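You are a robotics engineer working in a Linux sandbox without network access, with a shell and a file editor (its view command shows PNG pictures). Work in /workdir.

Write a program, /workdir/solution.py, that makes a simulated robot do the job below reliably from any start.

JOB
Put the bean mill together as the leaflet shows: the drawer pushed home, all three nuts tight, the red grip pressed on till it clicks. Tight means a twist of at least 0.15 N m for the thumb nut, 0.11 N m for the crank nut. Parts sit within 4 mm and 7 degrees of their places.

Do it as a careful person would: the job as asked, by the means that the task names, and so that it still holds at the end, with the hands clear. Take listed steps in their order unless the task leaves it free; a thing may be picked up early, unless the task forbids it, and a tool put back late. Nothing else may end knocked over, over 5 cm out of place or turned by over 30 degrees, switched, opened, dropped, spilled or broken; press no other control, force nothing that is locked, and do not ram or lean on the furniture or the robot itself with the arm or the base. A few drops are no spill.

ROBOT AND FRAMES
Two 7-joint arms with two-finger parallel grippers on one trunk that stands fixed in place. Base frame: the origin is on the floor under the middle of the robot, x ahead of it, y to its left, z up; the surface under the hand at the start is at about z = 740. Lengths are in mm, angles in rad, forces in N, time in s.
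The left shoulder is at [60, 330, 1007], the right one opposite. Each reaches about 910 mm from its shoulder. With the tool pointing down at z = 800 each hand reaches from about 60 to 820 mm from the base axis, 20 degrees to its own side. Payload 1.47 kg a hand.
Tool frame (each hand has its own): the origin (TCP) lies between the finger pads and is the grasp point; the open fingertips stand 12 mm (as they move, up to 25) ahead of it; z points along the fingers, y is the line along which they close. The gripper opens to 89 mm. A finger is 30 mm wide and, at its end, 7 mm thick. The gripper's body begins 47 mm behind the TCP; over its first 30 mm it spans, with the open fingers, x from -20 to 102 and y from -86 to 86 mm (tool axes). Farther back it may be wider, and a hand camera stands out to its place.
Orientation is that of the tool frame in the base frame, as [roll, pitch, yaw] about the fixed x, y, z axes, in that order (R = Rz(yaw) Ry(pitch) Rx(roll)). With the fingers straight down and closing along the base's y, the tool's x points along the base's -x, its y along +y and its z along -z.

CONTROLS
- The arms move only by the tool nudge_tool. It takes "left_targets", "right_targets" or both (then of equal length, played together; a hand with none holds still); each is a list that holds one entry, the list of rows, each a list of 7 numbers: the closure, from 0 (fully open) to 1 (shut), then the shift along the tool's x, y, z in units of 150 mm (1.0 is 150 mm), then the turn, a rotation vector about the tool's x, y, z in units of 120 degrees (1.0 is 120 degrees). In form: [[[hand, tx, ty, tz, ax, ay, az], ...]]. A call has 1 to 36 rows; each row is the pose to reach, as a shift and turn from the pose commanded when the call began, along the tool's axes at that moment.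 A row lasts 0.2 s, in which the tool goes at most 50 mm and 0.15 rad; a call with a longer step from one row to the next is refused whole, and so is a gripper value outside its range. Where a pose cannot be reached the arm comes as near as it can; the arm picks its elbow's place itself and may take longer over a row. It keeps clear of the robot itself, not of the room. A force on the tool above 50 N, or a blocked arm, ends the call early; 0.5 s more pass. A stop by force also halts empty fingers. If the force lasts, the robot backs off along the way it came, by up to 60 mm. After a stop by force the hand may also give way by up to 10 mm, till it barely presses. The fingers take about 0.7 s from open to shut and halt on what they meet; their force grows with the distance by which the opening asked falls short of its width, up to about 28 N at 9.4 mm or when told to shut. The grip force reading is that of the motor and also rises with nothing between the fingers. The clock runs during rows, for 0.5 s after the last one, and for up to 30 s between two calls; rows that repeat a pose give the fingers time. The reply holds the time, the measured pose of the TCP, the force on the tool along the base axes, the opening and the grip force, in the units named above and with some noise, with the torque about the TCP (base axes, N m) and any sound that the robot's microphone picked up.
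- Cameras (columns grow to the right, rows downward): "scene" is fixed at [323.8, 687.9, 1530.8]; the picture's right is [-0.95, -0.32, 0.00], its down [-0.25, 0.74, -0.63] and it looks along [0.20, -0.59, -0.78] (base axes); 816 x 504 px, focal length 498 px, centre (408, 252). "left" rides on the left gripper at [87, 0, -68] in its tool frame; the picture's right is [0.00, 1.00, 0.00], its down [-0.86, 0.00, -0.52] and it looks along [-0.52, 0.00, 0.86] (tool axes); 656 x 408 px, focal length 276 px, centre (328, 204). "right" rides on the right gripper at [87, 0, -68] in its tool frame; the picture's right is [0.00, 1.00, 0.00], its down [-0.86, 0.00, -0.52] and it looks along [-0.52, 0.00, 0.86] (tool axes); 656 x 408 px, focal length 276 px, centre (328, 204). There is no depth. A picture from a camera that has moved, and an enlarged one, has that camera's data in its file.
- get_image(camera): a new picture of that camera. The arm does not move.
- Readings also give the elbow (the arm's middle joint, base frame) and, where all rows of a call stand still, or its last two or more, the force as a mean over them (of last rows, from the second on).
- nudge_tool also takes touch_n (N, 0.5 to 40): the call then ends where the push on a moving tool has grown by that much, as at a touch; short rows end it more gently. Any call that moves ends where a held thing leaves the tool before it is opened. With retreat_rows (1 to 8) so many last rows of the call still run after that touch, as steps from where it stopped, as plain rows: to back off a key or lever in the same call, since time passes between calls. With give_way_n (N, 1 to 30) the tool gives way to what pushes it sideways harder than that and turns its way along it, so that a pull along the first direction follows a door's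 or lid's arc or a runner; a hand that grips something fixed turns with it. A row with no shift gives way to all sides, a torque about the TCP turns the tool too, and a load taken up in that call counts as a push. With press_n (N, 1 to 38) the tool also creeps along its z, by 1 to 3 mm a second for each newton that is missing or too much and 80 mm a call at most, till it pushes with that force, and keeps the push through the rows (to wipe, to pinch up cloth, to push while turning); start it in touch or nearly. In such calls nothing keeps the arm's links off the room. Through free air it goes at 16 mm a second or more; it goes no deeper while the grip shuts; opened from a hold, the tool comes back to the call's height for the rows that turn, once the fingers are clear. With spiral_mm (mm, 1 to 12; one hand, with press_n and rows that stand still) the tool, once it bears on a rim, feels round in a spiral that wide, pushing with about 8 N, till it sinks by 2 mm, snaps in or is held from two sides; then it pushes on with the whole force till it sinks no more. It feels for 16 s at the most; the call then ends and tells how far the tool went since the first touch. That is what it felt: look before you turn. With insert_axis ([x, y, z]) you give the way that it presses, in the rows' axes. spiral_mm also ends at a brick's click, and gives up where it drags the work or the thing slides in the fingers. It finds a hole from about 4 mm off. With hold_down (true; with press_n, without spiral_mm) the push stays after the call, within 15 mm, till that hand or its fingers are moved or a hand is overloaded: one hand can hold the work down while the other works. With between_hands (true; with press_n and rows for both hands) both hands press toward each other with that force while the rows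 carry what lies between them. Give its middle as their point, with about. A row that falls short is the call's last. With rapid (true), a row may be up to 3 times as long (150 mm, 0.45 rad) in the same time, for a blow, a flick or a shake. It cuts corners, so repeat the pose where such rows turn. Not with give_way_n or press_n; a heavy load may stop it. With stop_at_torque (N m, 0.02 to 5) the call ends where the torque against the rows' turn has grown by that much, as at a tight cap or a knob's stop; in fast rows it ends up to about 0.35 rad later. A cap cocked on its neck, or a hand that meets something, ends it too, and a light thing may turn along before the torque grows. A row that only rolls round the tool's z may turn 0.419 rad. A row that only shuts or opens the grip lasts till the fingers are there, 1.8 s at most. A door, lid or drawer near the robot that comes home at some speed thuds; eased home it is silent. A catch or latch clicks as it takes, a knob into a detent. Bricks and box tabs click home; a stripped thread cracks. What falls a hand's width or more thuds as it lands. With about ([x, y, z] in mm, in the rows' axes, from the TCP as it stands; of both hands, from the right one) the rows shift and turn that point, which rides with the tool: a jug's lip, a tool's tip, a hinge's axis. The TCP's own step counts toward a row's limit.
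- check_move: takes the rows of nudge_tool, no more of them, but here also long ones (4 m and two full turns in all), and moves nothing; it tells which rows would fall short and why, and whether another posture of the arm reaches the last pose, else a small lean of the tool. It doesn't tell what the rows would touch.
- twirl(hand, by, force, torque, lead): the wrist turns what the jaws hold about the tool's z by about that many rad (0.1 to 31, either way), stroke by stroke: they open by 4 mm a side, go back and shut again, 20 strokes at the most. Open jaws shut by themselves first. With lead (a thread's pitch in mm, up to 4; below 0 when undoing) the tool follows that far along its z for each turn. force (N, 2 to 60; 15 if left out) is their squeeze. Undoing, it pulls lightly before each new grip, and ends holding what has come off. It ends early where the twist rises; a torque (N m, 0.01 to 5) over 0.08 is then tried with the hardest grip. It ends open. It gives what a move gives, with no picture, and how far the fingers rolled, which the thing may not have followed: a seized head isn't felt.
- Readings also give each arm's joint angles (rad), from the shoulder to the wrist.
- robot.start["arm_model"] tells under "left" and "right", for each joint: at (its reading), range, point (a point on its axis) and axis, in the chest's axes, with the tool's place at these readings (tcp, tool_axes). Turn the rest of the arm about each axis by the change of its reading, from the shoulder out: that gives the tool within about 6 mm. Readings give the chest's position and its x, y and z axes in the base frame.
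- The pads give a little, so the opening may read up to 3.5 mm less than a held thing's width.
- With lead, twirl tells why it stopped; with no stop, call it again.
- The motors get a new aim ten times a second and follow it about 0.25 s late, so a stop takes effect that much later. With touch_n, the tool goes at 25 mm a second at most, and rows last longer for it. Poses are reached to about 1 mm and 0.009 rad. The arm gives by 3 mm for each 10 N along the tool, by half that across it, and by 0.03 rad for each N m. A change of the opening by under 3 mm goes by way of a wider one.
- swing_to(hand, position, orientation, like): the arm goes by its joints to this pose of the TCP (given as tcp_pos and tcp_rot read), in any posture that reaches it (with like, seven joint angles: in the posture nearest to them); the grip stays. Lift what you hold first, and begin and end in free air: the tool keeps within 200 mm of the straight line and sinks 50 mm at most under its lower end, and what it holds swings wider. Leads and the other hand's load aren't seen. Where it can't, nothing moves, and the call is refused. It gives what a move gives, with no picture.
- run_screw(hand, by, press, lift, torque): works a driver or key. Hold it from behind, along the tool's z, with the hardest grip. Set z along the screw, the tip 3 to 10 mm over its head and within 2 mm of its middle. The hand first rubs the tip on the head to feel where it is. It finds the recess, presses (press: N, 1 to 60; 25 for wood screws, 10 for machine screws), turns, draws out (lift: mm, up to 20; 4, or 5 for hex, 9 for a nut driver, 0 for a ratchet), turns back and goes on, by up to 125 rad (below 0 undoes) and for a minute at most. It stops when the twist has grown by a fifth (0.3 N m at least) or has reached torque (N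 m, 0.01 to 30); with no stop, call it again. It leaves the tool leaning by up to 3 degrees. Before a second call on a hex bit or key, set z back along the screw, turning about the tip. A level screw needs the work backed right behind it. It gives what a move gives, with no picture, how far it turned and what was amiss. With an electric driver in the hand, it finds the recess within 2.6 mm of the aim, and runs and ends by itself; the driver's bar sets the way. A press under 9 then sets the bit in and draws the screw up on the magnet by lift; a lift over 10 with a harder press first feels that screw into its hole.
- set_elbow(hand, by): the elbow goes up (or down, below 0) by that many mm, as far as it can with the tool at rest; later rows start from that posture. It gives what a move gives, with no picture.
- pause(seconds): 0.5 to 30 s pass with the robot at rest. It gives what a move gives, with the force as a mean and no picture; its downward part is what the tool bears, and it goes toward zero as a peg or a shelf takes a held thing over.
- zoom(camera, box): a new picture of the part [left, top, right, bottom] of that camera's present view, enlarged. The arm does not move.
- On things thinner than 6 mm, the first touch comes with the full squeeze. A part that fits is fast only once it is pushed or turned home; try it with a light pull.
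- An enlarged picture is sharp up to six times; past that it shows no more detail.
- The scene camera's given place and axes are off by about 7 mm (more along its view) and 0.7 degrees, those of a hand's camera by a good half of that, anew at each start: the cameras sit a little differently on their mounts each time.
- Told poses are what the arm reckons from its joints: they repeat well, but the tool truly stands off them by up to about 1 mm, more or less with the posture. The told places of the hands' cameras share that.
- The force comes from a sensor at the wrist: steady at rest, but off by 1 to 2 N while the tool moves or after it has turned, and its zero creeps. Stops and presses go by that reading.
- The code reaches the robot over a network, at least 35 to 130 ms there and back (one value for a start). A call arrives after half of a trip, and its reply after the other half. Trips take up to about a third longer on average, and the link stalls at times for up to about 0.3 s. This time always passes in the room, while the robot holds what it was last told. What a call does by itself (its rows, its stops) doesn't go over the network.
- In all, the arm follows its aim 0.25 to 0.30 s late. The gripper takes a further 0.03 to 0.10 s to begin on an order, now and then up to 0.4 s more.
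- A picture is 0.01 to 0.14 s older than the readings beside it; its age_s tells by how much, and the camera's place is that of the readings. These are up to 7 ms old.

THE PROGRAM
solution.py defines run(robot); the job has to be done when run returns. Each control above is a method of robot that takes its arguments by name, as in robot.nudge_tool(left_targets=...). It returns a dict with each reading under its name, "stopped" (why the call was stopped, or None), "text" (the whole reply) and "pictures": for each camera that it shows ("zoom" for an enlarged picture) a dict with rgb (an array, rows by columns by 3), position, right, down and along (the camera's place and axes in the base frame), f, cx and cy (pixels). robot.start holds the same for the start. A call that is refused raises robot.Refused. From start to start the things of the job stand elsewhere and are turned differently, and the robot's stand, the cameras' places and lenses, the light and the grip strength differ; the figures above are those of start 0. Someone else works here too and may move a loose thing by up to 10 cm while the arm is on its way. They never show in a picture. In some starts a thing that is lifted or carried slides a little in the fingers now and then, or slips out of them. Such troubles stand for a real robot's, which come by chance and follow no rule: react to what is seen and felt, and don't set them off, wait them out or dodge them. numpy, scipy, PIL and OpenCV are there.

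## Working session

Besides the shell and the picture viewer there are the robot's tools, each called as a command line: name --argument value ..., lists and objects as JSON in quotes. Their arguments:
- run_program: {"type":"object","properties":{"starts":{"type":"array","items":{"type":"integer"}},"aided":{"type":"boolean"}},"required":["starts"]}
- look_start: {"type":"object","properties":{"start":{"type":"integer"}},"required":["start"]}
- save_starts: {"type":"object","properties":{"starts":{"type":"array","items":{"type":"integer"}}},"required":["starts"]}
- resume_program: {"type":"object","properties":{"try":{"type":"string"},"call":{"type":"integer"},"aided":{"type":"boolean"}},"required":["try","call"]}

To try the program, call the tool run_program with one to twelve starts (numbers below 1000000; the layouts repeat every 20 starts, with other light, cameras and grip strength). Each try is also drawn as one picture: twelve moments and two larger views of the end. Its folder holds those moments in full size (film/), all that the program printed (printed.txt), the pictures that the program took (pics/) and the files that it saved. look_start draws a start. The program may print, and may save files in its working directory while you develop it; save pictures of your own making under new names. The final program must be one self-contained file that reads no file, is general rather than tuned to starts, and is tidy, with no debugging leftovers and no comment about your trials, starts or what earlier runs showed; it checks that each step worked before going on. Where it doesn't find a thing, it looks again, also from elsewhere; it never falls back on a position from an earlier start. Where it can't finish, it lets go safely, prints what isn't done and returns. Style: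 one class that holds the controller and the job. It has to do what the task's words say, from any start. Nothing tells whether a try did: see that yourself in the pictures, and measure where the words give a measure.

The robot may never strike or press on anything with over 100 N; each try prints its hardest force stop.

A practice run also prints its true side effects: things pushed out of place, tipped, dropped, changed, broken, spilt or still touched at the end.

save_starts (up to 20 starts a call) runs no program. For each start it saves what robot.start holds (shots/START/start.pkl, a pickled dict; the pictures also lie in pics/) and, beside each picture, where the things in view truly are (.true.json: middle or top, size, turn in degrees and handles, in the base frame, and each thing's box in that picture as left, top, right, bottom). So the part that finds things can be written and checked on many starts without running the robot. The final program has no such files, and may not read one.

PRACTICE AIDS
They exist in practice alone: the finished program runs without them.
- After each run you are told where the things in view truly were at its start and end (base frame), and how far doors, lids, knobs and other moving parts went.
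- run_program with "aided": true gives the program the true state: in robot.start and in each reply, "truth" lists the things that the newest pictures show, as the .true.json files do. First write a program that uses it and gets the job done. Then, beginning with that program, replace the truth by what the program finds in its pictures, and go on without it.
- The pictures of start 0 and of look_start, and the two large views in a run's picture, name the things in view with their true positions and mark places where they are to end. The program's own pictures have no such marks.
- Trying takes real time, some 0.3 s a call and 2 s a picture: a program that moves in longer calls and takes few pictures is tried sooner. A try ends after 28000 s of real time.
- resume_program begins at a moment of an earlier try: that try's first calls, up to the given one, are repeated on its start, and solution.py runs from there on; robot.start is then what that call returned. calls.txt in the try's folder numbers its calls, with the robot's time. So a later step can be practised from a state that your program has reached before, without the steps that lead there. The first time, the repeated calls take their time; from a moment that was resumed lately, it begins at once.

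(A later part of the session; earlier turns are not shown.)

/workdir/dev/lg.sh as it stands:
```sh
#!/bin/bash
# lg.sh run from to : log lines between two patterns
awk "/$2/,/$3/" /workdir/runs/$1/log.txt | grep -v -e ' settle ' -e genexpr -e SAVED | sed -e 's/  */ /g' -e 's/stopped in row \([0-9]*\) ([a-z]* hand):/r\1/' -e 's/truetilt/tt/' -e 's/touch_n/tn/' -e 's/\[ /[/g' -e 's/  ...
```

run_program --starts '[80,86,88,89,92,93,94,95,96,97,98,99]' --aided true

```text
start 80: the program ran to its end; ended at 1588 s after 524 calls; force stops 0; side effects: none; picture: runs/020_start80/film.png
truly, at the start (base frame, mm): mill stand middle [557.0, 98.0, 823.0], turned -87.0 degrees; meal drawer middle [432.0, 411.0, 756.0], turned -52.0 degrees; bearing bush middle [612.0, -165.0, 750.0], turned 57.0 degrees; mill spindle middle [643.0, -44.0, 817.0], turned -76.0 degrees; cone burr middle [409.0, 237.0, 754.0], turned 73.0 degrees; ring burr middle [555.0, 316.0, 753.0], turned -177.0 degrees; feed auger middle [681.0, 64.0, 756.0], turned -137.0 degrees; bean hopper middle [692.0, 398.0, 769.0], turned 1.0 degrees; bearing bridge middle [394.0, -4.0, 755.0], turned -80.0 degrees; mill crank middle [533.0, -63.0, 752.0], turned -30.0 degrees; thumb nut middle [670.0, 174.0, 747.0], turned -65.0 degrees; thumb nut middle [455.0, 112.0, 747.0], turned 89.0 degrees; crank nut middle [424.0, -183.0, 748.0], turned 74.0 degrees; crank grip middle [368.0, -170.0, 757.0], turned 4.0 degrees; chilli dish middle [403.0, 540.0, 750.0], turned 90.0 degrees
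truly, at the end (base frame, mm): mill stand middle [557.0, 98.0, 823.0], turned -87.0 degrees; meal drawer middle [552.0, 97.0, 771.0], turned -87.0 degrees; bearing bush middle [567.0, 99.0, 800.0], turned 48.0 degrees; mill spindle middle [567.0, 98.0, 865.0], turned -177.0 degrees; cone burr middle [567.0, 99.0, 825.0], turned -82.0 degrees; ring burr middle [567.0, 98.0, 815.0], turned 94.0 degrees; feed auger middle [567.0, 99.0, 855.0], turned 97.0 degrees; bean hopper middle [566.0, 97.0, 851.0], turned -39.0 degrees; bearing bridge middle [567.0, 99.0, 895.0], turned -87.0 degrees; mill crank middle [570.0, 61.0, 924.0], turned -86.0 degrees; thumb nut middle [563.0, 166.0, 898.0], turned -26.0 degrees; thumb nut middle [571.0, 30.0, 897.0], turned -43.0 degrees; crank nut middle [567.0, 98.0, 932.0], turned 37.0 degrees; crank grip middle [573.0, 22.0, 935.0], turned 37.0 degrees; chilli dish middle [403.0, 540.0, 750.0], turned 90.0 degrees; sauce pot lid middle [403.0, 614.0, 745.0], turned 90.0 degrees
t238 k6 Trouble: the ring burr slipped out of the fingers.
t296 k6 Trouble: the ring burr slipped out of the fingers.
t561 k10 Trouble: the hopper does not sit in its place.
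t705 k13 Trouble: the thumb nut slipped out of the fingers.
t1196 k18 Trouble: the crank nut slipped out of the fingers.
t1588 k22 The bean mill is assembled.

start 86: the program ran to its end; ended at 1859 s after 666 calls; force stops 0; side effects: none; picture: runs/020_start86/film.png
truly, at the start (base frame, mm): mill stand middle [594.0, 72.0, 823.0], turned 95.0 degrees; meal drawer middle [495.0, 387.0, 756.0], turned -73.0 degrees; bearing bush middle [485.0, 33.0, 750.0], turned -110.0 degrees; mill spindle middle [624.0, -98.0, 817.0], turned -82.0 degrees; cone burr middle [481.0, 194.0, 754.0], turned -21.0 degrees; ring burr middle [468.0, 102.0, 753.0], turned 97.0 degrees; feed auger middle [394.0, 41.0, 756.0], turned -175.0 degrees; bean hopper middle [760.0, 316.0, 769.0], turned 137.0 degrees; bearing bridge middle [413.0, -89.0, 755.0], turned 81.0 degrees; mill crank middle [421.0, -241.0, 752.0], turned -147.0 degrees; thumb nut middle [567.0, -311.0, 747.0], turned 174.0 degrees; thumb nut middle [403.0, -340.0, 747.0], turned -153.0 degrees; crank nut middle [477.0, -110.0, 748.0], turned -60.0 degrees; crank grip middle [508.0, -292.0, 757.0], turned -153.0 degrees; spindle block middle [627.0, -121.0, 752.0], turned -82.0 degrees; mill leaflet middle [797.0, 3.0, 873.0], turned -92.0 degrees
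truly, at the end (base frame, mm): mill stand middle [569.0, 75.0, 823.0], turned 96.0 degrees; meal drawer middle [575.0, 75.0, 771.0], turned 96.0 degrees; bearing bush middle [559.0, 74.0, 800.0], turned -151.0 degrees; mill spindle middle [559.0, 74.0, 864.0], turned -85.0 degrees; cone burr middle [558.0, 73.0, 825.0], turned 5.0 degrees; ring burr middle [560.0, 74.0, 815.0], turned 95.0 degrees; feed auger middle [558.0, 73.0, 855.0], turned -175.0 degrees; bean hopper middle [559.0, 74.0, 851.0], turned 100.0 degrees; bearing bridge middle [458.0, 7.0, 751.0], turned -95.0 degrees; mill crank middle [421.0, -241.0, 752.0], turned -147.0 degrees; thumb nut middle [567.0, -311.0, 747.0], turned 174.0 degrees; thumb nut middle [403.0, -340.0, 747.0], turned -153.0 degrees; crank nut middle [507.0, -111.0, 748.0], turned -74.0 degrees; crank grip middle [508.0, -292.0, 757.0], turned -153.0 degrees; chilli dish middle [403.0, 490.0, 750.0], turned 90.0 degrees; parcel tin middle [518.0, 580.0, 758.0], turned -91.0 degrees
t113 k2 Trouble: the ring burr slipped out of the fingers.
t370 k6 Trouble: the ring burr slipped out of the fingers.
t674 k11 Trouble: the bridge slipped out of the fingers.
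t818 k11 Trouble: the bridge does not sit in its place.
t1598 k11 Trouble: no hand can take the bridge to its place.
t1769 k11 Trouble: the fingers did not close on the bridge.
t1802 k11 Trouble: the fingers did not close on the bridge.
t1848 k11 Trouble: the bridge slipped out of the fingers.
t1859 k13 Not done: put on the bridge; put on the first thumb nut; put on the second thumb nut; run

start 88: the program ran to its end; ended at 1448 s after 479 calls; force stops 0; side effects: none; picture: runs/020_start88/film.png
truly, at the start (base frame, mm): mill stand middle [413.0, 16.0, 823.0], turned 81.0 degrees; meal drawer middle [368.0, 166.0, 756.0], turned 99.0 degrees; bearing bush middle [285.0, -15.0, 750.0], turned -152.0 degrees; mill spindle middle [557.0, -74.0, 817.0], turned -97.0 degrees; cone burr middle [413.0, 304.0, 754.0], turned -146.0 degrees; ring burr middle [485.0, 331.0, 753.0], turned -6.0 degrees; feed auger middle [496.0, 226.0, 756.0], turned 39.0 degrees; bean hopper middle [598.0, 345.0, 769.0], turned 107.0 degrees; bearing bridge middle [355.0, -173.0, 755.0], turned 173.0 degrees; mill crank middle [697.0, -216.0, 752.0], turned -26.0 degrees; thumb nut middle [431.0, -262.0, 747.0], turned -125.0 degrees; thumb nut middle [333.0, -322.0, 747.0], turned -85.0 degrees; crank nut middle [281.0, -97.0, 748.0], turned -123.0 degrees; crank grip middle [554.0, 17.0, 757.0], turned -77.0 degrees; spindle block middle [554.0, -97.0, 752.0], turned -97.0 degrees; mill leaflet middle [727.0, 50.0, 873.0], turned -90.0 degrees
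truly, at the end (base frame, mm): mill stand middle [407.0, 17.0, 823.0], turned 81.0 degrees; meal drawer middle [413.0, 17.0, 771.0], turned 81.0 degrees; mill spindle middle [397.0, 19.0, 865.0], turned 14.0 degrees; cone burr middle [397.0, 18.0, 825.0], turned -73.0 degrees; ring burr middle [397.0, 19.0, 815.0], turned -99.0 degrees; feed auger middle [397.0, 19.0, 855.0], turned 107.0 degrees; bean hopper middle [397.0, 20.0, 851.0], turned 156.0 degrees; bearing bridge middle [397.0, 19.0, 895.0], turned -99.0 degrees; mill crank middle [388.0, 55.0, 923.0], turned 104.0 degrees; thumb nut middle [408.0, 86.0, 897.0], turned 175.0 degrees; thumb nut middle [387.0, -48.0, 898.0], turned -5.0 degrees; crank nut middle [397.0, 20.0, 933.0], turned 65.0 degrees; crank grip middle [379.0, 93.0, 934.0], turned -47.0 degrees; chilli dish middle [303.0, 490.0, 750.0], turned 90.0 degrees; sauce pot lid middle [303.0, 564.0, 745.0], turned 90.0 degrees; parcel tin middle [418.0, 580.0, 758.0], turned -91.0 degrees
t144 k3 Trouble: the drawer is not where it was.
t1448 k22 The bean mill is assembled.

start 89: the program ran to its end; ended at 1323 s after 422 calls; force stops 0; side effects: none; picture: runs/020_start89/film.png
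truly, at the start (base frame, mm): mill stand middle [424.0, 91.0, 823.0], turned 87.0 degrees; meal drawer middle [284.0, -79.0, 756.0], turned 72.0 degrees; bearing bush middle [355.0, -236.0, 750.0], turned 17.0 degrees; mill spindle middle [433.0, -58.0, 817.0], turned -89.0 degrees; cone burr middle [243.0, 300.0, 754.0], turned -170.0 degrees; ring burr middle [436.0, 270.0, 753.0], turned 85.0 degrees; feed auger middle [560.0, 375.0, 756.0], turned 67.0 degrees; bean hopper middle [257.0, 401.0, 769.0], turned -93.0 degrees; bearing bridge middle [307.0, 114.0, 755.0], turned -105.0 degrees; mill crank middle [463.0, -220.0, 752.0], turned 135.0 degrees; thumb nut middle [382.0, -183.0, 747.0], turned -8.0 degrees; thumb nut middle [225.0, 31.0, 747.0], turned -174.0 degrees; crank nut middle [274.0, -275.0, 748.0], turned 23.0 degrees; crank grip middle [304.0, -186.0, 757.0], turned 0.0 degrees; mill leaflet middle [678.0, 84.0, 873.0], turned -89.0 degrees; spindle block middle [433.0, -82.0, 752.0], turned -89.0 degrees
truly, at the end (base frame, mm): mill stand middle [423.0, 91.0, 823.0], turned 87.0 degrees; meal drawer middle [429.0, 90.0, 771.0], turned 87.0 degrees; mill spindle middle [413.0, 92.0, 865.0], turned 105.0 degrees; ring burr middle [413.0, 91.0, 815.0], turned 88.0 degrees; feed auger middle [413.0, 92.0, 855.0], turned -162.0 degrees; bean hopper middle [414.0, 91.0, 851.0], turned -169.0 degrees; bearing bridge middle [413.0, 92.0, 895.0], turned 87.0 degrees; mill crank middle [403.0, 128.0, 923.0], turned 105.0 degrees; thumb nut middle [417.0, 159.0, 897.0], turned -41.0 degrees; thumb nut middle [410.0, 24.0, 898.0], turned -137.0 degrees; crank nut middle [413.0, 93.0, 933.0], turned 74.0 degrees; crank grip middle [393.0, 166.0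, 934.0], turned 75.0 degrees; chilli dish middle [253.0, 540.0, 750.0], turned 90.0 degrees; parcel tin middle [368.0, 630.0, 758.0], turned -91.0 degrees; sauce pot lid middle [253.0, 614.0, 745.0], turned 90.0 degrees; tin cover middle [488.0, 630.0, 747.0], turned -88.0 degrees
t1323 k22 The bean mill is assembled.

start 92: the program ran to its end; ended at 1372 s after 455 calls; force stops 0; side effects: none; picture: runs/020_start92/film.png
truly, at the start (base frame, mm): mill stand middle [449.0, 53.0, 823.0], turned -83.0 degrees; meal drawer middle [392.0, 282.0, 756.0], turned -167.0 degrees; bearing bush middle [313.0, -30.0, 750.0], turned 151.0 degrees; mill spindle middle [536.0, -122.0, 817.0], turned -86.0 degrees; cone burr middle [537.0, 291.0, 754.0], turned 146.0 degrees; ring burr middle [582.0, 59.0, 753.0], turned -89.0 degrees; feed auger middle [370.0, 382.0, 756.0], turned -46.0 degrees; bean hopper middle [637.0, 389.0, 769.0], turned 103.0 degrees; bearing bridge middle [350.0, -265.0, 755.0], turned -59.0 degrees; mill crank middle [391.0, -116.0, 752.0], turned 6.0 degrees; thumb nut middle [543.0, -256.0, 747.0], turned 10.0 degrees; thumb nut middle [462.0, -261.0, 747.0], turned -62.0 degrees; crank nut middle [637.0, -214.0, 748.0], turned 46.0 degrees; crank grip middle [261.0, -77.0, 757.0], turned 96.0 degrees; spindle block middle [537.0, -146.0, 752.0], turned -86.0 degrees; mill leaflet middle [727.0, 50.0, 873.0], turned -90.0 degrees
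truly, at the end (base frame, mm): mill stand middle [448.0, 53.0, 823.0], turned -83.0 degrees; meal drawer middle [443.0, 52.0, 771.0], turned -83.0 degrees; bearing bush middle [458.0, 55.0, 800.0], turned 140.0 degrees; mill spindle middle [458.0, 54.0, 865.0], turned -171.0 degrees; cone burr middle [458.0, 55.0, 825.0], turned 13.0 degrees; ring burr middle [458.0, 55.0, 815.0], turned -83.0 degrees; feed auger middle [458.0, 55.0, 855.0], turned -167.0 degrees; bean hopper middle [458.0, 55.0, 851.0], turned 138.0 degrees; bearing bridge middle [458.0, 55.0, 895.0], turned 97.0 degrees; mill crank middle [465.0, 18.0, 924.0], turned -81.0 degrees; thumb nut middle [467.0, -13.0, 897.0], turned -52.0 degrees; thumb nut middle [450.0, 122.0, 898.0], turned 57.0 degrees; crank nut middle [458.0, 54.0, 932.0], turned -75.0 degrees; crank grip middle [471.0, -21.0, 935.0], turned 91.0 degrees; chilli dish middle [303.0, 490.0, 750.0], turned 90.0 degrees; sauce pot lid middle [303.0, 564.0, 745.0], turned 90.0 degrees
t1372 k22 The bean mill is assembled.

start 93: the program ran to its end; ended at 1345 s after 440 calls; force stops 0; side effects: none; picture: runs/020_start93/film.png
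truly, at the start (base frame, mm): mill stand middle [523.0, -5.0, 823.0], turned -88.0 degrees; meal drawer middle [366.0, 70.0, 756.0], turned 132.0 degrees; bearing bush middle [644.0, -124.0, 750.0], turned 34.0 degrees; mill spindle middle [569.0, -155.0, 817.0], turned -84.0 degrees; cone burr middle [345.0, -226.0, 754.0], turned -139.0 degrees; ring burr middle [496.0, 202.0, 753.0], turned -133.0 degrees; feed auger middle [408.0, 215.0, 756.0], turned -168.0 degrees; bean hopper middle [639.0, 248.0, 769.0], turned -73.0 degrees; bearing bridge middle [475.0, -373.0, 755.0], turned 22.0 degrees; mill crank middle [324.0, -75.0, 752.0], turned 101.0 degrees; thumb nut middle [451.0, -191.0, 747.0], turned -2.0 degrees; thumb nut middle [705.0, -303.0, 747.0], turned 57.0 degrees; crank nut middle [417.0, -47.0, 748.0], turned -63.0 degrees; crank grip middle [632.0, -50.0, 757.0], turned -123.0 degrees; spindle block middle [572.0, -179.0, 752.0], turned -84.0 degrees; chilli dish middle [353.0, 390.0, 750.0], turned 90.0 degrees
truly, at the end (base frame, mm): mill stand middle [522.0, -5.0, 823.0], turned -88.0 degrees; meal drawer middle [517.0, -5.0, 771.0], turned -88.0 degrees; bearing bush middle [532.0, -4.0, 801.0], turned 12.0 degrees; mill spindle middle [532.0, -5.0, 865.0], turned -84.0 degrees; cone burr middle [532.0, -4.0, 825.0], turned -171.0 degrees; ring burr middle [532.0, -4.0, 815.0], turned 91.0 degrees; feed auger middle [532.0, -5.0, 855.0], turned 98.0 degrees; bean hopper middle [533.0, -5.0, 851.0], turned -84.0 degrees; bearing bridge middle [532.0, -5.0, 895.0], turned 91.0 degrees; mill crank middle [537.0, -42.0, 923.0], turned -84.0 degrees; thumb nut middle [534.0, -72.0, 897.0], turned -73.0 degrees; thumb nut middle [530.0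, 63.0, 898.0], turned -81.0 degrees; crank nut middle [532.0, -6.0, 933.0], turned -170.0 degrees; crank grip middle [541.0, -81.0, 934.0], turned -57.0 degrees; chilli dish middle [353.0, 390.0, 750.0], turned 90.0 degrees; sauce pot lid middle [353.0, 464.0, 745.0], turned 90.0 degrees
t1345 k22 The bean mill is assembled.

start 94: the program ran to its end; ended at 2181 s after 765 calls; force stops 0; side effects: none; picture: runs/020_start94/film.png
truly, at the start (base frame, mm): mill stand middle [391.0, 24.0, 823.0], turned -94.0 degrees; meal drawer middle [268.0, 214.0, 756.0], turned 140.0 degrees; bearing bush middle [494.0, -97.0, 750.0], turned -173.0 degrees; mill spindle middle [503.0, -198.0, 817.0], turned -107.0 degrees; cone burr middle [355.0, 353.0, 754.0], turned -93.0 degrees; ring burr middle [452.0, 246.0, 753.0], turned -88.0 degrees; feed auger middle [524.0, 43.0, 756.0], turned 124.0 degrees; bean hopper middle [634.0, 330.0, 769.0], turned 146.0 degrees; bearing bridge middle [263.0, 18.0, 755.0], turned -97.0 degrees; mill crank middle [379.0, -170.0, 752.0], turned 92.0 degrees; thumb nut middle [395.0, -272.0, 747.0], turned 16.0 degrees; thumb nut middle [241.0, -323.0, 747.0], turned -55.0 degrees; crank nut middle [213.0, -169.0, 748.0], turned -36.0 degrees; crank grip middle [237.0, -108.0, 757.0], turned 78.0 degrees; spindle block middle [496.0, -221.0, 752.0], turned -107.0 degrees; mill leaflet middle [677.0, 0.0, 873.0], turned -90.0 degrees
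truly, at the end (base frame, mm): mill stand middle [390.0, 24.0, 823.0], turned -94.0 degrees; meal drawer middle [385.0, 24.0, 771.0], turned -94.0 degrees; bearing bush middle [401.0, 23.0, 801.0], turned 122.0 degrees; mill spindle middle [400.0, 22.0, 865.0], turned -92.0 degrees; cone burr middle [401.0, 23.0, 825.0], turned -180.0 degrees; ring burr middle [400.0, 23.0, 815.0], turned -94.0 degrees; feed auger middle [401.0, 22.0, 855.0], turned 89.0 degrees; bean hopper middle [400.0, 23.0, 851.0], turned 129.0 degrees; bearing bridge middle [400.0, 22.0, 895.0], turned -94.0 degrees; mill crank middle [400.0, -16.0, 923.0], turned -91.0 degrees; thumb nut middle [405.0, 91.0, 898.0], turned 113.0 degrees; thumb nut middle [395.0, -45.0, 897.0], turned -24.0 degrees; crank nut middle [400.0, 21.0, 933.0], turned 87.0 degrees; crank grip middle [400.0, -55.0, 933.0], turned 109.0 degrees; parcel tin middle [368.0, 530.0, 758.0], turned -91.0 degrees; chilli dish middle [253.0, 440.0, 750.0], turned 90.0 degrees
t529 k7 Trouble: the spindle does not go down to its place.
t727 k7 Trouble: the spindle does not go down to its place.
t930 k7 Trouble: the spindle does not go down to its place.
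t1315 k13 Trouble: the thumb nut does not go down to its place.
t2181 k22 The bean mill is assembled.

start 95: the program ran to its end; ended at 1092 s after 385 calls; force stops 0; side effects: none; picture: runs/020_start95/film.png
truly, at the start (base frame, mm): mill stand middle [521.0, 151.0, 823.0], turned -88.0 degrees; meal drawer middle [397.0, 345.0, 756.0], turned 167.0 degrees; bearing bush middle [648.0, 53.0, 750.0], turned 97.0 degrees; mill spindle middle [517.0, -10.0, 817.0], turned -117.0 degrees; cone burr middle [594.0, 338.0, 754.0], turned 47.0 degrees; ring burr middle [488.0, 321.0, 753.0], turned -180.0 degrees; feed auger middle [637.0, 136.0, 756.0], turned 138.0 degrees; bean hopper middle [627.0, 500.0, 769.0], turned 10.0 degrees; bearing bridge middle [387.0, 195.0, 755.0], turned -62.0 degrees; mill crank middle [532.0, -209.0, 752.0], turned -15.0 degrees; thumb nut middle [331.0, -22.0, 747.0], turned -32.0 degrees; thumb nut middle [643.0, -145.0, 747.0], turned 61.0 degrees; crank nut middle [383.0, 6.0, 748.0], turned -84.0 degrees; crank grip middle [484.0, -134.0, 757.0], turned 119.0 degrees; spindle block middle [506.0, -31.0, 752.0], turned -117.0 degrees; mill leaflet middle [780.0, 118.0, 873.0], turned -90.0 degrees
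truly, at the end (base frame, mm): mill stand middle [521.0, 151.0, 823.0], turned -88.0 degrees; meal drawer middle [515.0, 152.0, 771.0], turned -88.0 degrees; bearing bush middle [530.0, 152.0, 800.0], turned -121.0 degrees; mill spindle middle [530.0, 151.0, 864.0], turned -87.0 degrees; cone burr middle [530.0, 152.0, 825.0], turned 1.0 degrees; ring burr middle [531.0, 152.0, 815.0], turned -89.0 degrees; feed auger middle [530.0, 152.0, 855.0], turned 91.0 degrees; bean hopper middle [532.0, 152.0, 851.0], turned 86.0 degrees; bearing bridge middle [533.0, 52.0, 755.0], turned 3.0 degrees; mill crank middle [532.0, -209.0, 752.0], turned -15.0 degrees; thumb nut middle [331.0, -22.0, 747.0], turned -32.0 degrees; thumb nut middle [643.0, -145.0, 747.0], turned 61.0 degrees; crank nut middle [382.0, -72.0, 748.0], turned -84.0 degrees; crank grip middle [484.0, -134.0, 757.0], turned 119.0 degrees; chilli dish middle [353.0, 590.0, 750.0], turned 90.0 degrees; parcel tin middle [468.0, 680.0, 758.0], turned -91.0 degrees
t514 k11 Trouble: the bridge does not sit in its place.
t942 k11 Trouble: no hand can take the bridge to its place.
t970 k11 Trouble: no hand can take the bridge to its place.
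t1002 k11 Trouble: no hand can take the bridge to its place.
t1033 k11 Trouble: no hand can take the bridge to its place.
t1067 k11 Trouble: no hand can take the bridge to its place.
t1092 k13 Not done: put on the bridge; put on the first thumb nut; put on the second thumb nut; run

start 96: the program ran to its end; ended at 1524 s after 521 calls; force stops 0; side effects: none; picture: runs/020_start96/film.png
truly, at the start (base frame, mm): mill stand middle [629.0, 142.0, 823.0], turned 178.0 degrees; meal drawer middle [420.0, 310.0, 756.0], turned -75.0 degrees; bearing bush middle [522.0, -233.0, 750.0], turned -23.0 degrees; mill spindle middle [594.0, -84.0, 817.0], turned -93.0 degrees; cone burr middle [518.0, 342.0, 754.0], turned 37.0 degrees; ring burr middle [622.0, 307.0, 753.0], turned -175.0 degrees; feed auger middle [397.0, 217.0, 756.0], turned -108.0 degrees; bean hopper middle [800.0, 428.0, 769.0], turned 52.0 degrees; bearing bridge middle [409.0, 153.0, 755.0], turned -178.0 degrees; mill crank middle [518.0, 3.0, 752.0], turned 4.0 degrees; thumb nut middle [473.0, 226.0, 747.0], turned 122.0 degrees; thumb nut middle [683.0, -46.0, 747.0], turned -18.0 degrees; crank nut middle [399.0, -9.0, 748.0], turned -37.0 degrees; crank grip middle [511.0, -128.0, 757.0], turned -98.0 degrees; spindle block middle [593.0, -108.0, 752.0], turned -93.0 degrees
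truly, at the end (base frame, mm): mill stand middle [629.0, 142.0, 823.0], turned 178.0 degrees; meal drawer middle [630.0, 148.0, 771.0], turned 178.0 degrees; bearing bush middle [629.0, 132.0, 800.0], turned 42.0 degrees; mill spindle middle [629.0, 132.0, 865.0], turned 93.0 degrees; cone burr middle [629.0, 132.0, 825.0], turned -175.0 degrees; ring burr middle [629.0, 131.0, 815.0], turned 178.0 degrees; feed auger middle [629.0, 132.0, 855.0], turned 94.0 degrees; bean hopper middle [629.0, 131.0, 851.0], turned 126.0 degrees; bearing bridge middle [629.0, 131.0, 895.0], turned 178.0 degrees; mill crank middle [591.0, 129.0, 923.0], turned -177.0 degrees; thumb nut middle [697.0, 130.0, 898.0], turned 124.0 degrees; thumb nut middle [561.0, 134.0, 897.0], turned -114.0 degrees; crank nut middle [628.0, 132.0, 933.0], turned -92.0 degrees; crank grip middle [552.0, 127.0, 933.0], turned -65.0 degrees; chilli dish middle [403.0, 540.0, 750.0], turned 90.0 degrees; sauce pot lid middle [403.0, 614.0, 745.0], turned 90.0 degrees
t134 k3 Trouble: the drawer slipped out of the fingers.
t348 k6 Trouble: the ring burr slipped out of the fingers.
t409 k6 Trouble: the ring burr slipped out of the fingers.
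t1524 k22 The bean mill is assembled.

start 97: the program ran to its end; ended at 1554 s after 512 calls; force stops 0; side effects: none; picture: runs/020_start97/film.png
truly, at the start (base frame, mm): mill stand middle [564.0, 8.0, 823.0], turned -15.0 degrees; meal drawer middle [426.0, 218.0, 756.0], turned 167.0 degrees; bearing bush middle [579.0, -291.0, 750.0], turned -71.0 degrees; mill spindle middle [642.0, -211.0, 817.0], turned -80.0 degrees; cone burr middle [508.0, 147.0, 754.0], turned -151.0 degrees; ring burr middle [562.0, 232.0, 753.0], turned 30.0 degrees; feed auger middle [545.0, 339.0, 756.0], turned 9.0 degrees; bean hopper middle [734.0, 325.0, 769.0], turned 87.0 degrees; bearing bridge middle [389.0, -4.0, 755.0], turned -75.0 degrees; mill crank middle [536.0, -228.0, 752.0], turned -15.0 degrees; thumb nut middle [523.0, -148.0, 747.0], turned 101.0 degrees; thumb nut middle [508.0, -342.0, 747.0], turned -16.0 degrees; crank nut middle [583.0, -134.0, 748.0], turned -93.0 degrees; crank grip middle [397.0, -185.0, 757.0], turned -49.0 degrees; spindle block middle [646.0, -235.0, 752.0], turned -80.0 degrees; chilli dish middle [403.0, 440.0, 750.0], turned 90.0 degrees
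truly, at the end (base frame, mm): mill stand middle [563.0, 8.0, 823.0], turned -15.0 degrees; meal drawer middle [562.0, 3.0, 771.0], turned -15.0 degrees; bearing bush middle [566.0, 18.0, 800.0], turned -53.0 degrees; mill spindle middle [566.0, 18.0, 865.0], turned 84.0 degrees; cone burr middle [566.0, 18.0, 825.0], turned 88.0 degrees; ring burr middle [566.0, 18.0, 815.0], turned -15.0 degrees; feed auger middle [566.0, 18.0, 855.0], turned 178.0 degrees; bean hopper middle [567.0, 17.0, 851.0], turned 55.0 degrees; bearing bridge middle [566.0, 18.0, 895.0], turned -15.0 degrees; mill crank middle [604.0, 14.0, 923.0], turned -6.0 degrees; thumb nut middle [632.0, 0.0, 897.0], turned 2.0 degrees; thumb nut middle [500.0, 35.0, 898.0], turned 74.0 degrees; crank nut middle [567.0, 18.0, 933.0], turned 143.0 degrees; crank grip middle [643.0, 10.0, 934.0], turned 21.0 degrees; chilli dish middle [403.0, 440.0, 750.0], turned 90.0 degrees; sauce pot lid middle [403.0, 514.0, 745.0], turned 90.0 degrees
t1050 k17 Trouble: the crank slipped out of the fingers.
t1554 k22 The bean mill is assembled.

start 98: the program ran to its end; ended at 1363 s after 435 calls; force stops 0; side effects: none; picture: runs/020_start98/film.png
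truly, at the start (base frame, mm): mill stand middle [617.0, 137.0, 823.0], turned -90.0 degrees; meal drawer middle [470.0, 263.0, 756.0], turned -82.0 degrees; bearing bush middle [739.0, -63.0, 750.0], turned 138.0 degrees; mill spindle middle [698.0, -56.0, 817.0], turned -91.0 degrees; cone burr middle [513.0, 99.0, 754.0], turned -172.0 degrees; ring burr middle [631.0, 320.0, 753.0], turned -97.0 degrees; feed auger middle [734.0, 22.0, 756.0], turned 121.0 degrees; bean hopper middle [778.0, 429.0, 769.0], turned 72.0 degrees; bearing bridge middle [428.0, 29.0, 755.0], turned 109.0 degrees; mill crank middle [531.0, -31.0, 752.0], turned 119.0 degrees; thumb nut middle [457.0, -138.0, 747.0], turned -1.0 degrees; thumb nut middle [691.0, -233.0, 747.0], turned 101.0 degrees; crank nut middle [603.0, -37.0, 748.0], turned 99.0 degrees; crank grip middle [604.0, -146.0, 757.0], turned -36.0 degrees; chilli dish middle [453.0, 540.0, 750.0], turned 90.0 degrees; spindle block middle [698.0, -80.0, 752.0], turned -91.0 degrees
truly, at the end (base frame, mm): mill stand middle [617.0, 137.0, 823.0], turned -90.0 degrees; meal drawer middle [612.0, 137.0, 771.0], turned -90.0 degrees; bearing bush middle [627.0, 137.0, 801.0], turned 106.0 degrees; mill spindle middle [627.0, 136.0, 865.0], turned 1.0 degrees; cone burr middle [627.0, 137.0, 825.0], turned -176.0 degrees; ring burr middle [627.0, 137.0, 815.0], turned -90.0 degrees; feed auger middle [627.0, 136.0, 855.0], turned -176.0 degrees; bean hopper middle [627.0, 138.0, 851.0], turned 21.0 degrees; bearing bridge middle [627.0, 136.0, 895.0], turned 90.0 degrees; mill crank middle [629.0, 99.0, 923.0], turned -87.0 degrees; thumb nut middle [627.0, 69.0, 897.0], turned 36.0 degrees; crank nut middle [627.0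, 135.0, 933.0], turned 160.0 degrees; crank grip middle [631.0, 60.0, 934.0], turned -18.0 degrees; chilli dish middle [453.0, 540.0, 750.0], turned 90.0 degrees; sauce pot lid middle [453.0, 614.0, 745.0], turned 90.0 degrees; parcel tin middle [568.0, 630.0, 758.0], turned -91.0 degrees
t1363 k22 The bean mill is assembled.

start 99: the program ran to its end; ended at 2336 s after 781 calls; force stops 0; side effects: none; picture: runs/020_start99/film.png
truly, at the start (base frame, mm): mill stand middle [554.0, 101.0, 823.0], turned -85.0 degrees; meal drawer middle [428.0, 92.0, 756.0], turned -176.0 degrees; bearing bush middle [703.0, 129.0, 750.0], turned -46.0 degrees; mill spindle middle [591.0, -43.0, 817.0], turned -73.0 degrees; cone burr middle [542.0, 237.0, 754.0], turned 158.0 degrees; ring burr middle [442.0, 303.0, 753.0], turned 81.0 degrees; feed auger middle [683.0, 280.0, 756.0], turned -124.0 degrees; bean hopper middle [859.0, 356.0, 769.0], turned -132.0 degrees; bearing bridge middle [466.0, -119.0, 755.0], turned 84.0 degrees; mill crank middle [683.0, -70.0, 752.0], turned -90.0 degrees; thumb nut middle [569.0, -236.0, 747.0], turned 35.0 degrees; thumb nut middle [631.0, -276.0, 747.0], turned 30.0 degrees; crank nut middle [526.0, -172.0, 748.0], turned 179.0 degrees; crank grip middle [750.0, -281.0, 757.0], turned 148.0 degrees; spindle block middle [598.0, -66.0, 752.0], turned -73.0 degrees
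truly, at the end (base frame, mm): mill stand middle [554.0, 101.0, 823.0], turned -85.0 degrees; meal drawer middle [548.0, 101.0, 771.0], turned -85.0 degrees; bearing bush middle [564.0, 101.0, 801.0], turned -34.0 degrees; mill spindle middle [564.0, 101.0, 865.0], turned -85.0 degrees; cone burr middle [564.0, 101.0, 825.0], turned -171.0 degrees; ring burr middle [564.0, 102.0, 815.0], turned 93.0 degrees; feed auger middle [564.0, 101.0, 855.0], turned -171.0 degrees; bean hopper middle [565.0, 102.0, 851.0], turned 168.0 degrees; bearing bridge middle [564.0, 101.0, 895.0], turned 95.0 degrees; mill crank middle [568.0, 64.0, 923.0], turned -85.0 degrees; thumb nut middle [558.0, 169.0, 898.0], turned 112.0 degrees; thumb nut middle [570.0, 34.0, 897.0], turned -42.0 degrees; crank nut middle [564.0, 100.0, 933.0], turned -141.0 degrees; crank grip middle [571.0, 25.0, 934.0], turned 29.0 degrees; chilli dish middle [453.0, 490.0, 750.0], turned 90.0 degrees; sauce pot lid middle [453.0, 564.0, 745.0], turned 90.0 degrees
t297 k8 Trouble: the cone burr is not where it was.
t509 k11 Trouble: the bridge does not sit in its place.
t795 k11 Trouble: the bridge does not sit in its place.
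t2039 k20 Trouble: the grip slipped out of the fingers.
t2336 k22 The bean mill is assembled.
```

```bash
cd /workdir; dev/lg.sh 020_start95 'STEP 11' 'no hand can' 200 | grep -v ' travel ' | head -70
```

```text
=== STEP 11 stack bridge real 1248
 plan bridge 0.2s left cost 1.9 tilt 0.00 goal [530.7 151.2 879.2] yaw 91.5 lean 0.0
 fit bridge in measure_part pics [77] ok 0.57 moved [-0.2 0.5 0.] [0. 0. -0.1] -> [586.7 -63.9 740.] yaw 71.9 lean 0.0 ERR [-1.3 0.1 0.] yaw -0 tt 0
 #214 t475 close_on l [586.2 -63.6 801.] w36.0 F[0.2 0.1 -0.1] 
 #215 t477 close_on l [586.5 -63.2 767.4] w36.0 F[0. 0. 0.1] tn=6 
 #216 t479 open_to l [586.9 -63.2 767.4] w22.0 F[-0.1 -0.3 -0.3] 
 fit bridge in pick_up pics [78] ok 0.52 moved [-0.7 1.2 0.] [-0. 0. 0.] -> [586. -62.7 740.] yaw 71.9 lean 0.0 ERR [-2. 0.3 0.] yaw -0 tt 0
 #218 t482 pick_up l [586.6 -64. 797.9] w22.0 F[-0.1 -0.2 -2.1] tn=14 
 fit stand in measure_stand pics [79] ok 0.57 moved [-2.1 1.8 0.] [0. 0. -0.2] -> [528.6 153. 739.2] yaw -88.6 lean 0.0 ERR [-2.4 1.8 -0.8] yaw -1 tt 0
 fit spindle in measure_spindle pics [80, 81] ok 0.46 moved [-0. -0.1 0.1] [0.2 0.1 0.2] -> [529.4 155. 789.9] yaw -89.6 lean 1.1 ERR [-1.1 1.7 -0.6] yaw -1 tt 0
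 fit spindle in measure_spindle pics [80, 81] ok 0.46 moved [-0. -0. 0.] [-0. -0. 0.4] -> [529.4 155. 789.9] yaw -89.2 lean 1.1 ERR [-1.1 1.7 -0.6] yaw -0 tt 0
 fit bridge in aim pics [82] same 0.48 moved [0.1 0.1 0.1] [-0. 0. -0.] -> [528.5 153.4 959.] yaw 91.4 lean 0.1 ERR [-1.4 0.4 -0.] yaw -1 tt 0
 #225 t504 hover l [528.8 152.3 968.6] w22.0 F[-0.3 0.1 -1.9] 
 #227 t511 lower l [529.3 152.6 915.2] w22.0 F[0.3 0.2 -2.] tn=4 r29 TOUCH 
 #228 t512 open_to l [530.3 152.7 915.] w30.8 F[0. 0.2 -0.1] 
 #229 t514 let_go l [529. 153. 998.2] w30.8 F[0.3 0.4 -0.3] 
 fit bridge in check_seated pics [83] ok 0.54 moved [0.4 0.1 9.1] [0. 0. 0.] -> [529. 153.2 888.3] yaw 91.4 lean 0.0 ERR [-1. 0.2 0.3] yaw -1 tt 0
 forget bridge
!! Trouble: the bridge does not sit in its place. 
 #231 t516 free_hands l [529.2 152.9 1008.3] w30.8 F[0. 0.2 -0.3] 
 fit stand in look_around pics [84, 85, 86] ok 0.63 moved [1.3 -1.2 0.] [0. 0. 0.3] -> [529.8 151.8 739.2] yaw -88.4 lean 0.0 ERR [-1.2 0.5 -0.8] yaw -0 tt 0
 examine bridge pics..89 guess [530. 153.2 888.3] yaw 91.4 lean 0.0 -> 0.35 [531. 152.7 904.2] yaw -88.1 lean 171.8 ERR [-0.7 -1.5 -13.7] yaw -0 tt 0
 found bridge [531. 152.7 904.2] yaw -88.1 lean 171.8
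 plan bridge 3.9s left cost 2.5 tilt 2.57 goal [430. 5. 831.] yaw 50.4 lean 90.0
 fit bridge in measure_part pics [90] ok 0.52 moved [-1.3 0.4 0.] [0. -0. 0.2] -> [529.7 153. 904.2] yaw -87.8 lean 171.8 ERR [-2. -1.2 -13.7] yaw 0 tt 0
 #246 t580 close_on l [534.6 161.8 949.1] w35.2 F[-0.2 -0.3 0.1] 
 #247 t583 close_on l [528.9 161.1 893.9] w35.2 F[-0.1 -0.1 0.1] tn=6 
 #248 t584 open_to l [530. 162.3 894.2] w22.4 F[3.2 -0.5 -0.1] 
 fit bridge in pick_up pics [91] ok 0.31 moved [-0.2 0. 0.] [0. -0. 0.9] -> [531.1 153.1 904.] yaw -87.0 lean 171.8 ERR [-2.6 -1.2 -13.8] yaw 1 tt 2
 #250 t590 pick_up l [529.7 162. 972.3] w22.4 F[0.1 -0.1 -2.1] tn=14 
 fit bridge in set_aside pics [92] SLID 0.55 moved [-0.8 4.8 -2.4] [7. 1.3 -0.3] -> [428.7 9. 858.7] yaw 102.6 lean 83.2 ERR [-0.1 17.9 0.5] yaw -5 tt 94
 #253 t604 hover l [430.9 10.7 868.1] w22.0 F[0.4 0.3 -2.] 
 #254 t606 set_aside l [431.4 11.3 850.8] w22.0 F[-0.2 0. -1.9] tn=5 
 #255 t610 set_aside l [431. 10.8 830.7] w22.0 F[-0.4 0.4 -0.2] tn=4 r17 TOUCH 
 #256 t611 open_to l [431. 10.8 830.8] w31.2 F[0.1 -0.2 0.2] 
 #257 t612 let_go l [430.6 9.8 881.2] w31.2 F[0.2 -0.3 0.5] 
 forget bridge
 fit crank nut in look_around pics [93, 94, 95] ok 0.34 moved [0.8 -0.9 0.] [0. 0. -0.] -> [382.2 6.8 740.] yaw -0.0 lean 0.0 ERR [-0.8 0.8 0.5] yaw -0 tt 0
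 fit thumb nut in look_around pics [93, 94, 95] ok 0.48 moved [0.9 -1. 0.] [0. 0. -0.] -> [330.4 -21.2 740.] yaw -0.0 lean 0.0 ERR [-0.6 0.8 0.5] yaw -0 tt 0
 fit block in look_around pics [93, 94, 95] ok 0.69 moved [0.6 -1.8 0.] [0. 0. -0.1] -> [516.6 -10.3 740.] yaw -117.1 lean 0.0 ERR [-0.4 0.4 -0.1] yaw -0 tt 0
 #266 t644 lift_elbow r [408.4 -184.8 1084.8] w88.8 F[-1.3 5.7 -0.9] by=200 
 examine bridge pics..98 guess [429. -74.5 770.] yaw 88.6 lean 180.0 -> 0.61 [431.4 -74.2 769.2] yaw -91.2 lean 176.5 ERR [1.5 0.8 -0.8] yaw -0 tt 180
 found bridge [431.4 -74.2 770.6] yaw -91.2 lean 176.5
 plan bridge 1.3s None
 plan bridge 1.7s None
 plan bridge 2.9s None
 plan bridge 2.5s left cost 6.2 tilt 3.04 goal [370.9 140. 781.6] yaw -91.2 lean 176.5
 fit bridge in measure_part pics [99] ok 0.76 moved [-3.4 -0.2 0.] [0. -0. -0.1] -> [428.1 -74.4 770.6] yaw -91.3 lean 176.5 ERR [-1.9 0.6 0.6] yaw -0 tt 180
 #275 t691 close_on l [430.2 -89.4 803.8] w35.6 F[-0.1 -0.4 -0.4] 
 #276 t693 close_on l [427.4 -90.2 767.9] w35.6 F[-0.2 0.2 0.] tn=6 
 #277 t694 open_to l [427.7 -90.3 768.7] w21.6 F[1. 0.2 1.8] 
 fit bridge in pick_up pics [100] ok 0.66 moved [-1. -0.3 0.] [-0. 0. 0.] -> [427.1 -74.7 770.6] yaw -91.2 lean 176.5 ERR [-1.8 0.3 0.6] yaw -0 tt 178
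 #279 t698 pick_up l [427.2 -89.3 797.9] w21.6 F[-0.2 0. -2.4] tn=14 
 fit bridge in set_aside pics [101] SLID 0.61 moved [0.4 -0.8 0.] [0.3 -0.2 0.] -> [370.8 138.9 811.4] yaw -91.2 lean 176.8 ERR [-2.1 -0. -0.5] yaw -0 tt 178
 #282 t706 hover l [371.9 125.5 804.8] w21.6 F[0. -0.2 -2.2] 
 #284 t709 set_aside l [371.3 124.8 788.1] w21.6 F[0.1 -0.1 -2.1] tn=5 
 #285 t713 set_aside l [371.7 125.2 768.9] w21.6 F[0.1 0.2 -1.9] tn=4 r15 TOUCH 
 #286 t714 open_to l [371.7 125.2 769.] w30.4 F[-0.2 -0.1 0.1] 
 #287 t716 let_go l [374. 125.3 818.4] w30.4 F[0. 0. -0.2] 
 forget bridge
 fit crank nut in look_around pics [102, 103, 104] ok 0.39 moved [-0.7 0.5 0.] [0. 0. -0.] -> [381.5 7.3 740.] yaw -0.1 lean 0.0 ERR [-1.5 1.3 0.5] yaw 0 tt 0
 examine bridge pics..107 guess [371.5 141. 767.8] yaw -91.3 lean 176.4 -> 0.67 [371.5 140.7 767.8] yaw -91.0 lean 174.4 ERR [-1.9 0.7 -2.1] yaw -0 tt 180
 found bridge [371.5 140.7 770.9] yaw -91.0 lean 174.4
 plan bridge 3.9s left cost 5.9 tilt 2.57 goal [415. 20. 831.] yaw -39.6 lean 90.0
 fit bridge in measure_part pics [108] ok 0.81 moved [-1.6 0.2 0.] [-0. -0. 0.] -> [369.9 140.8 770.9] yaw -91.0 lean 174.4 ERR [-3.6 0.9 1.] yaw -0 tt 180
 #302 t778 close_on l [373.2 142.1 809.5] w35.6 F[-0.1 -0.2 0.3] 
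 #303 t780 close_on l [370.1 141.1 772.8] w35.6 F[0. 0.1 0.1] tn=6 
 #304 t782 open_to l [370.1 141. 772.9] w22.4 F[1.1 -0.2 0.6] 
 fit bridge in pick_up pics [109] ok 0.71 moved [-1. -0.1 0.] [0. 0. 0.3] -> [368.9 140.8 770.9] yaw -90.7 lean 174.4 ERR [-2.6 0.8 1.] yaw -1 tt 177
 #306 t785 pick_up l [370.2 141.3 802.5] w22.4 F[-0.3 0.3 -2.2] tn=14 
```

```bash
cd /workdir; dev/lg.sh 020_start95 '#306 ' 'no hand can' 190 | grep -e plan -e examine -e set_aside -e '!!' | uniq -c | head -40; echo; dev/lg.sh 020_start86 'STEP 11' 'Not done' 190 | grep -e plan -e examine -e ' set_aside' -e '!!' -e lower -e check_se| uniq -c | sed 's/^ *//' | head -90
```

```text
      1  fit bridge in set_aside pics [110] SLID 0.58 moved [1.6 0.3 -1.9] [0.2 1.6 -0.1] -> [416.1 19.9 859.3] yaw 175.8 lean 91.7 ERR [0.1 1.8 -2.2] yaw 88 tt 90
      1  #313 t806 set_aside l [411.4 18.5 841.4] w22.0 F[0. -0.1 -2.2] tn=5 
      1  #314 t810 set_aside l [410.9 18.7 819.8] w22.0 F[-0.1 0.5 0.2] tn=4 r17 TOUCH 
      1  examine bridge pics..116 guess [533.1 49.3 770.] yaw -179.7 lean 180.0 -> 0.47 [532.4 52.2 768.9] yaw -176.8 lean 178.8 ERR [-0.6 -0.1 -1.1] yaw 0 tt 180
      2  plan bridge 1.4s None
      1  plan bridge 3.2s None
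      1  plan bridge 2.7s None
      1  plan bridge 3.2s None
      1  plan bridge 3.1s None
      1  plan block 0.1s right cost 0.8 tilt 0.00 goal [521.9 -44.5 740.] yaw -117.1 lean 0.0
      1  plan bridge 3.0s None
      1  plan bridge 1.6s None
      2  plan bridge 1.4s None
      1  plan bridge 1.5s None
      1  plan bridge 1.4s None
      1  plan crank nut 0.5s right cost 0.7 tilt 0.00 goal [382. -72.6 740.] yaw -0.1 lean 0.0
      1  fit crank nut in set_aside pics [120] same 0.51 moved [0.2 -0.1 -0.1] [-0. 0. -0.] -> [381.8 -72.1 770.7] yaw -0.4 lean 0.1 ERR [0.8 -0.1 0.2] yaw -0 tt 0
      1  #353 t937 set_aside r [381.2 -72.6 778.1] w22.8 F[0.2 0. -0.2] tn=5 
      1  #354 t940 set_aside r [382. -71.9 770.7] w22.8 F[-0.2 -0.2 -0.2] tn=4 r8 TOUCH 
      1  plan bridge 2.3s None
      1  plan bridge 2.7s None
      1  plan bridge 1.9s None
      2  plan bridge 1.4s None
      1  plan bridge 1.3s None
      1 !! Trouble: no hand can take the bridge to its place. 

1  plan bridge 0.4s right cost 1.8 tilt 0.00 goal [559.5 73.3 879.8] yaw 96.1 lean 0.5
1 !! Trouble: the bridge slipped out of the fingers. 
1  examine bridge pics..103 guess [445.5 -67.5 740.] yaw -111.1 lean 0.0 -> 0.48 [445.3 -67.3 739.6] yaw 68.8 lean 1.0 ERR [-2.5 -0.4 -0.4] yaw -0 tt 0
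1  examine crank nut pics..106 guess [504.3 -111.2 740.] yaw 0.0 lean 0.0 -> 0.43 [504.7 -110.8 740.] yaw 0.1 lean 1.3 ERR [-2.4 0.1 0.5] yaw -0 tt 0
1  plan bridge 0.1s left cost 1.8 tilt 0.00 goal [556.6 74.2 879.8] yaw 95.9 lean 0.5
1  #335 t814 lower l [558.6 73.6 915.9] w22.0 F[-0.1 0.4 -2.2] tn=4 r29 TOUCH 
1  fit bridge in check_seated pics [113] ok 0.50 moved [0.1 -0.6 7.9] [-0. 0. 0.2] -> [559.5 72.6 887.7] yaw 95.8 lean 0.5 ERR [0.4 0.6 -0.3] yaw -0 tt 0
1 !! Trouble: the bridge does not sit in its place. 
1  examine bridge pics..119 guess [559.5 72.6 887.7] yaw 95.8 lean 0.5 -> 0.37 [559.6 73.3 898.2] yaw 96.2 lean 177.0 ERR [-0.1 1. -19.8] yaw 0 tt 0
1  plan bridge 2.2s left cost 2.3 tilt 2.57 goal [410. -15. 831.] yaw -105.4 lean 90.0
1  fit bridge in set_aside pics [122] SLID 0.65 moved [-0.1 3.8 -1.4] [0.6 0.2 -0.] -> [410. -10.2 859.1] yaw -70.8 lean 89.2 ERR [1. 23.8 -0.7] yaw -1 tt 91
1  #363 t908 set_aside l [409.7 -8.7 849.1] w22.0 F[0.2 -0.2 -2.1] tn=5 
1  #364 t912 set_aside l [410. -9.1 829.5] w22.0 F[-0.4 0.1 -0.2] tn=4 r17 TOUCH 
1  examine bridge pics..128 guess [418.9 -129.2 770.] yaw 96.0 lean 180.0 -> 0.61 [419.1 -129.1 769.2] yaw -83.9 lean 175.6 ERR [-3.1 0.7 -0.8] yaw 0 tt 180
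1  plan bridge 3.5s right cost 5.5 tilt 2.57 goal [395. 0. 831.] yaw 164.6 lean 90.0
1  fit bridge in set_aside pics [131] SLID 0.61 moved [-0.4 1. -1.5] [-0.1 0.3 -5.2] -> [394.6 1.3 859.1] yaw 30.4 lean 90.3 ERR [-0.5 -1. -2.] yaw 0 tt 90
1  #393 t1012 set_aside r [392.3 -1.4 841.7] w22.0 F[-0.3 0. -2.5] tn=5 
1  #394 t1016 set_aside r [393.3 -0.1 820.8] w22.0 F[-0.3 0.4 0.3] tn=4 r17 TOUCH 
1  examine bridge pics..137 guess [478.7 5.7 770.] yaw -178.8 lean 180.0 -> 0.53 [467.3 9.8 786.] yaw -173.1 lean 152.3 ERR [1.2 0.6 0.8] yaw -0 tt 153
1  plan bridge 3.8s None
1  plan bridge 3.6s None
1  plan bridge 2.1s None
1  plan bridge 1.9s left cost 1.1 tilt 3.04 goal [463.1 -60.8 796.8] yaw -173.1 lean 152.3
1  fit bridge in set_aside pics [140] same 0.61 moved [-0.1 0.2 -0.2] [-0. 0. 0.] -> [462.8 -60.9 825.9] yaw -173.2 lean 152.2 ERR [0.7 -0.1 -0.4] yaw -0 tt 153
1  #428 t1127 set_aside l [464.7 -59.3 799.2] w21.7 F[-0.1 0.2 -2.2] tn=5 
1  #429 t1131 set_aside l [464. -60.6 778.6] w21.7 F[0. 0.5 -2.6] tn=4 r17 TOUCH 
1  examine bridge pics..146 guess [476.3 -58.3 770.] yaw -172.8 lean 180.0 -> 0.57 [476.4 -58.3 769.3] yaw -172.8 lean 179.4 ERR [-1.6 0.5 -0.7] yaw 0 tt 180
1  plan bridge 1.5s right cost 5.1 tilt 2.43 goal [430. 5. 831.] yaw -105.4 lean 90.0
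1  fit bridge in set_aside pics [149] SLID 0.60 moved [-1.2 -0.3 -1.6] [-0.9 0.1 -0.5] -> [429.3 4.3 859.4] yaw 88.8 lean 90.9 ERR [-0.6 -0.7 1.1] yaw -40 tt 90
1  #461 t1235 set_aside r [430.8 3.4 845.] w22.0 F[0.1 -0.2 -1.8] tn=5 
1  #462 t1239 set_aside r [430.8 3.8 827.] w22.0 F[0.2 -0.1 0.2] tn=4 r15 TOUCH 
1  examine bridge pics..155 guess [432.9 7.1 818.3] yaw -133.7 lean 89.8 -> 0.51 [432.3 6.7 820.6] yaw 104.8 lean 90.3 ERR [1.2 -0.3 0.5] yaw 15 tt 90
1  plan bridge 1.9s left cost 1.4 tilt 0.57 goal [410. 1.1 757.1] yaw 90.4 lean 4.3
1  fit bridge in set_aside pics [158] same 0.56 moved [0.3 -0.1 -0.] [-0. -0. 0.] -> [410.3 1. 787.3] yaw 90.8 lean 4.2 ERR [0.3 -0.1 1.3] yaw -0 tt 4
1  #493 t1331 set_aside l [409.9 7.8 804.2] w20.5 F[0.4 0. -2.] tn=5 
1  #494 t1336 set_aside l [409. 8.9 780.] w20.5 F[-0.2 0.3 -1.7] tn=4 r18 TOUCH 
1  examine bridge pics..164 guess [412.4 -0. 770.] yaw -89.8 lean 180.0 -> 0.50 [409.5 1.6 774.7] yaw -89.8 lean 175.3 ERR [-0.6 0.9 4.8] yaw 0 tt 0
1  plan bridge 1.8s right cost 5.4 tilt 2.57 goal [455. -60. 831.] yaw 164.6 lean 90.0
1  fit bridge in set_aside pics [167] SLID 0.52 moved [-0.3 -1.4 1.6] [0.4 0.1 5.4] -> [455.4 -60.6 862.7] yaw -54.7 lean 90.2 ERR [-0.6 -0.1 3.6] yaw -53 tt 87
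1  #524 t1432 set_aside r [451.9 -57.9 834.5] w22.0 F[0.1 -0.3 -2.1] tn=5 
1  #525 t1436 set_aside r [452.6 -57.9 820.7] w22.0 F[0. -0.1 -0.4] tn=4 r12 TOUCH 
1  examine bridge pics..173 guess [367.6 -47.8 751.] yaw -160.2 lean 90.0 -> 0.46 [367.9 -48. 751.7] yaw -160.3 lean 90.2 ERR [-2.1 0.1 0.6] yaw -0 tt 90
1  plan bridge 1.3s None
1  plan bridge 1.2s None
1  plan bridge 1.1s None
1  plan bridge 1.3s left cost 6.3 tilt 1.57 goal [450. 55. 831.] yaw 180.0 lean 90.0
1  fit bridge in set_aside pics [176] SLID 0.78 moved [0.8 0.5 -0.6] [-0.9 12.8 2.5] -> [450.7 55.8 861.2] yaw 5.3 lean 89.4 ERR [1.4 -0.2 0.3] yaw -6 tt 90
1  #561 t1550 set_aside l [426. 41.3 839.6] w30.1 F[-0.1 0.5 -2.2] tn=5 
1  #562 t1554 set_aside l [426.3 40.8 821.5] w30.1 F[0.1 -0.1 0.2] tn=4 r16 TOUCH 
1  examine bridge pics..182 guess [344. 44.9 751.] yaw -162.5 lean 90.0 -> 0.46 [344.2 45. 751.8] yaw -162.5 lean 90.5 ERR [1.7 0.3 0.6] yaw 1 tt 90
1 !! Trouble: no hand can take the bridge to its place. 
2  plan bridge 1.2s None
1  plan bridge 1.3s None
1  plan bridge 1.1s right cost 3.7 tilt 1.84 goal [465. -0. 762.2] yaw -90.0 lean 90.0
1  fit bridge in set_aside pics [188] same 0.61 moved [0. 0.2 0.] [-0. 0. -0.] -> [464.9 -0.1 792.6] yaw -90.1 lean 90.0 ERR [-1.1 -0.1 -0.4] yaw -0 tt 90
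1  #604 t1678 set_aside r [437.3 0.7 791.] w20.5 F[0. 0.3 -1.8] tn=5 
1  #605 t1682 set_aside r [437.8 0.4 773.] w20.5 F[-0.3 0. -2.3] tn=4 r15 TOUCH 
1  examine bridge pics..194 guess [463.1 0.3 745.5] yaw -90.2 lean 90.1 -> 0.53 [466. 0.2 750.4] yaw -90.3 lean 84.4 ERR [0.1 0.3 0.8] yaw -0 tt 90
1  plan bridge 1.7s None
1  plan bridge 1.4s right cost 5.4 tilt 1.00 goal [470. -60. 751.] yaw 177.6 lean 0.0
1 !! Trouble: the fingers did not close on the bridge. 
1  plan bridge 1.6s None
1  plan bridge 1.6s right cost 6.4 tilt 1.00 goal [410. -80. 751.] yaw -92.2 lean 0.0
1 !! Trouble: the fingers did not close on the bridge. 
1  plan bridge 1.7s None
1  plan bridge 1.7s right cost 8.5 tilt 1.00 goal [450. -60. 751.] yaw -92.6 lean 0.0
1 !! Trouble: the bridge slipped out of the fingers. 
1 !! Not done: put on the bridge; put on the first thumb nut; put on the second thumb nut; run the first thumb nut down; tighten the second thumb nut; tighten the first thumb nut; put on the c
```

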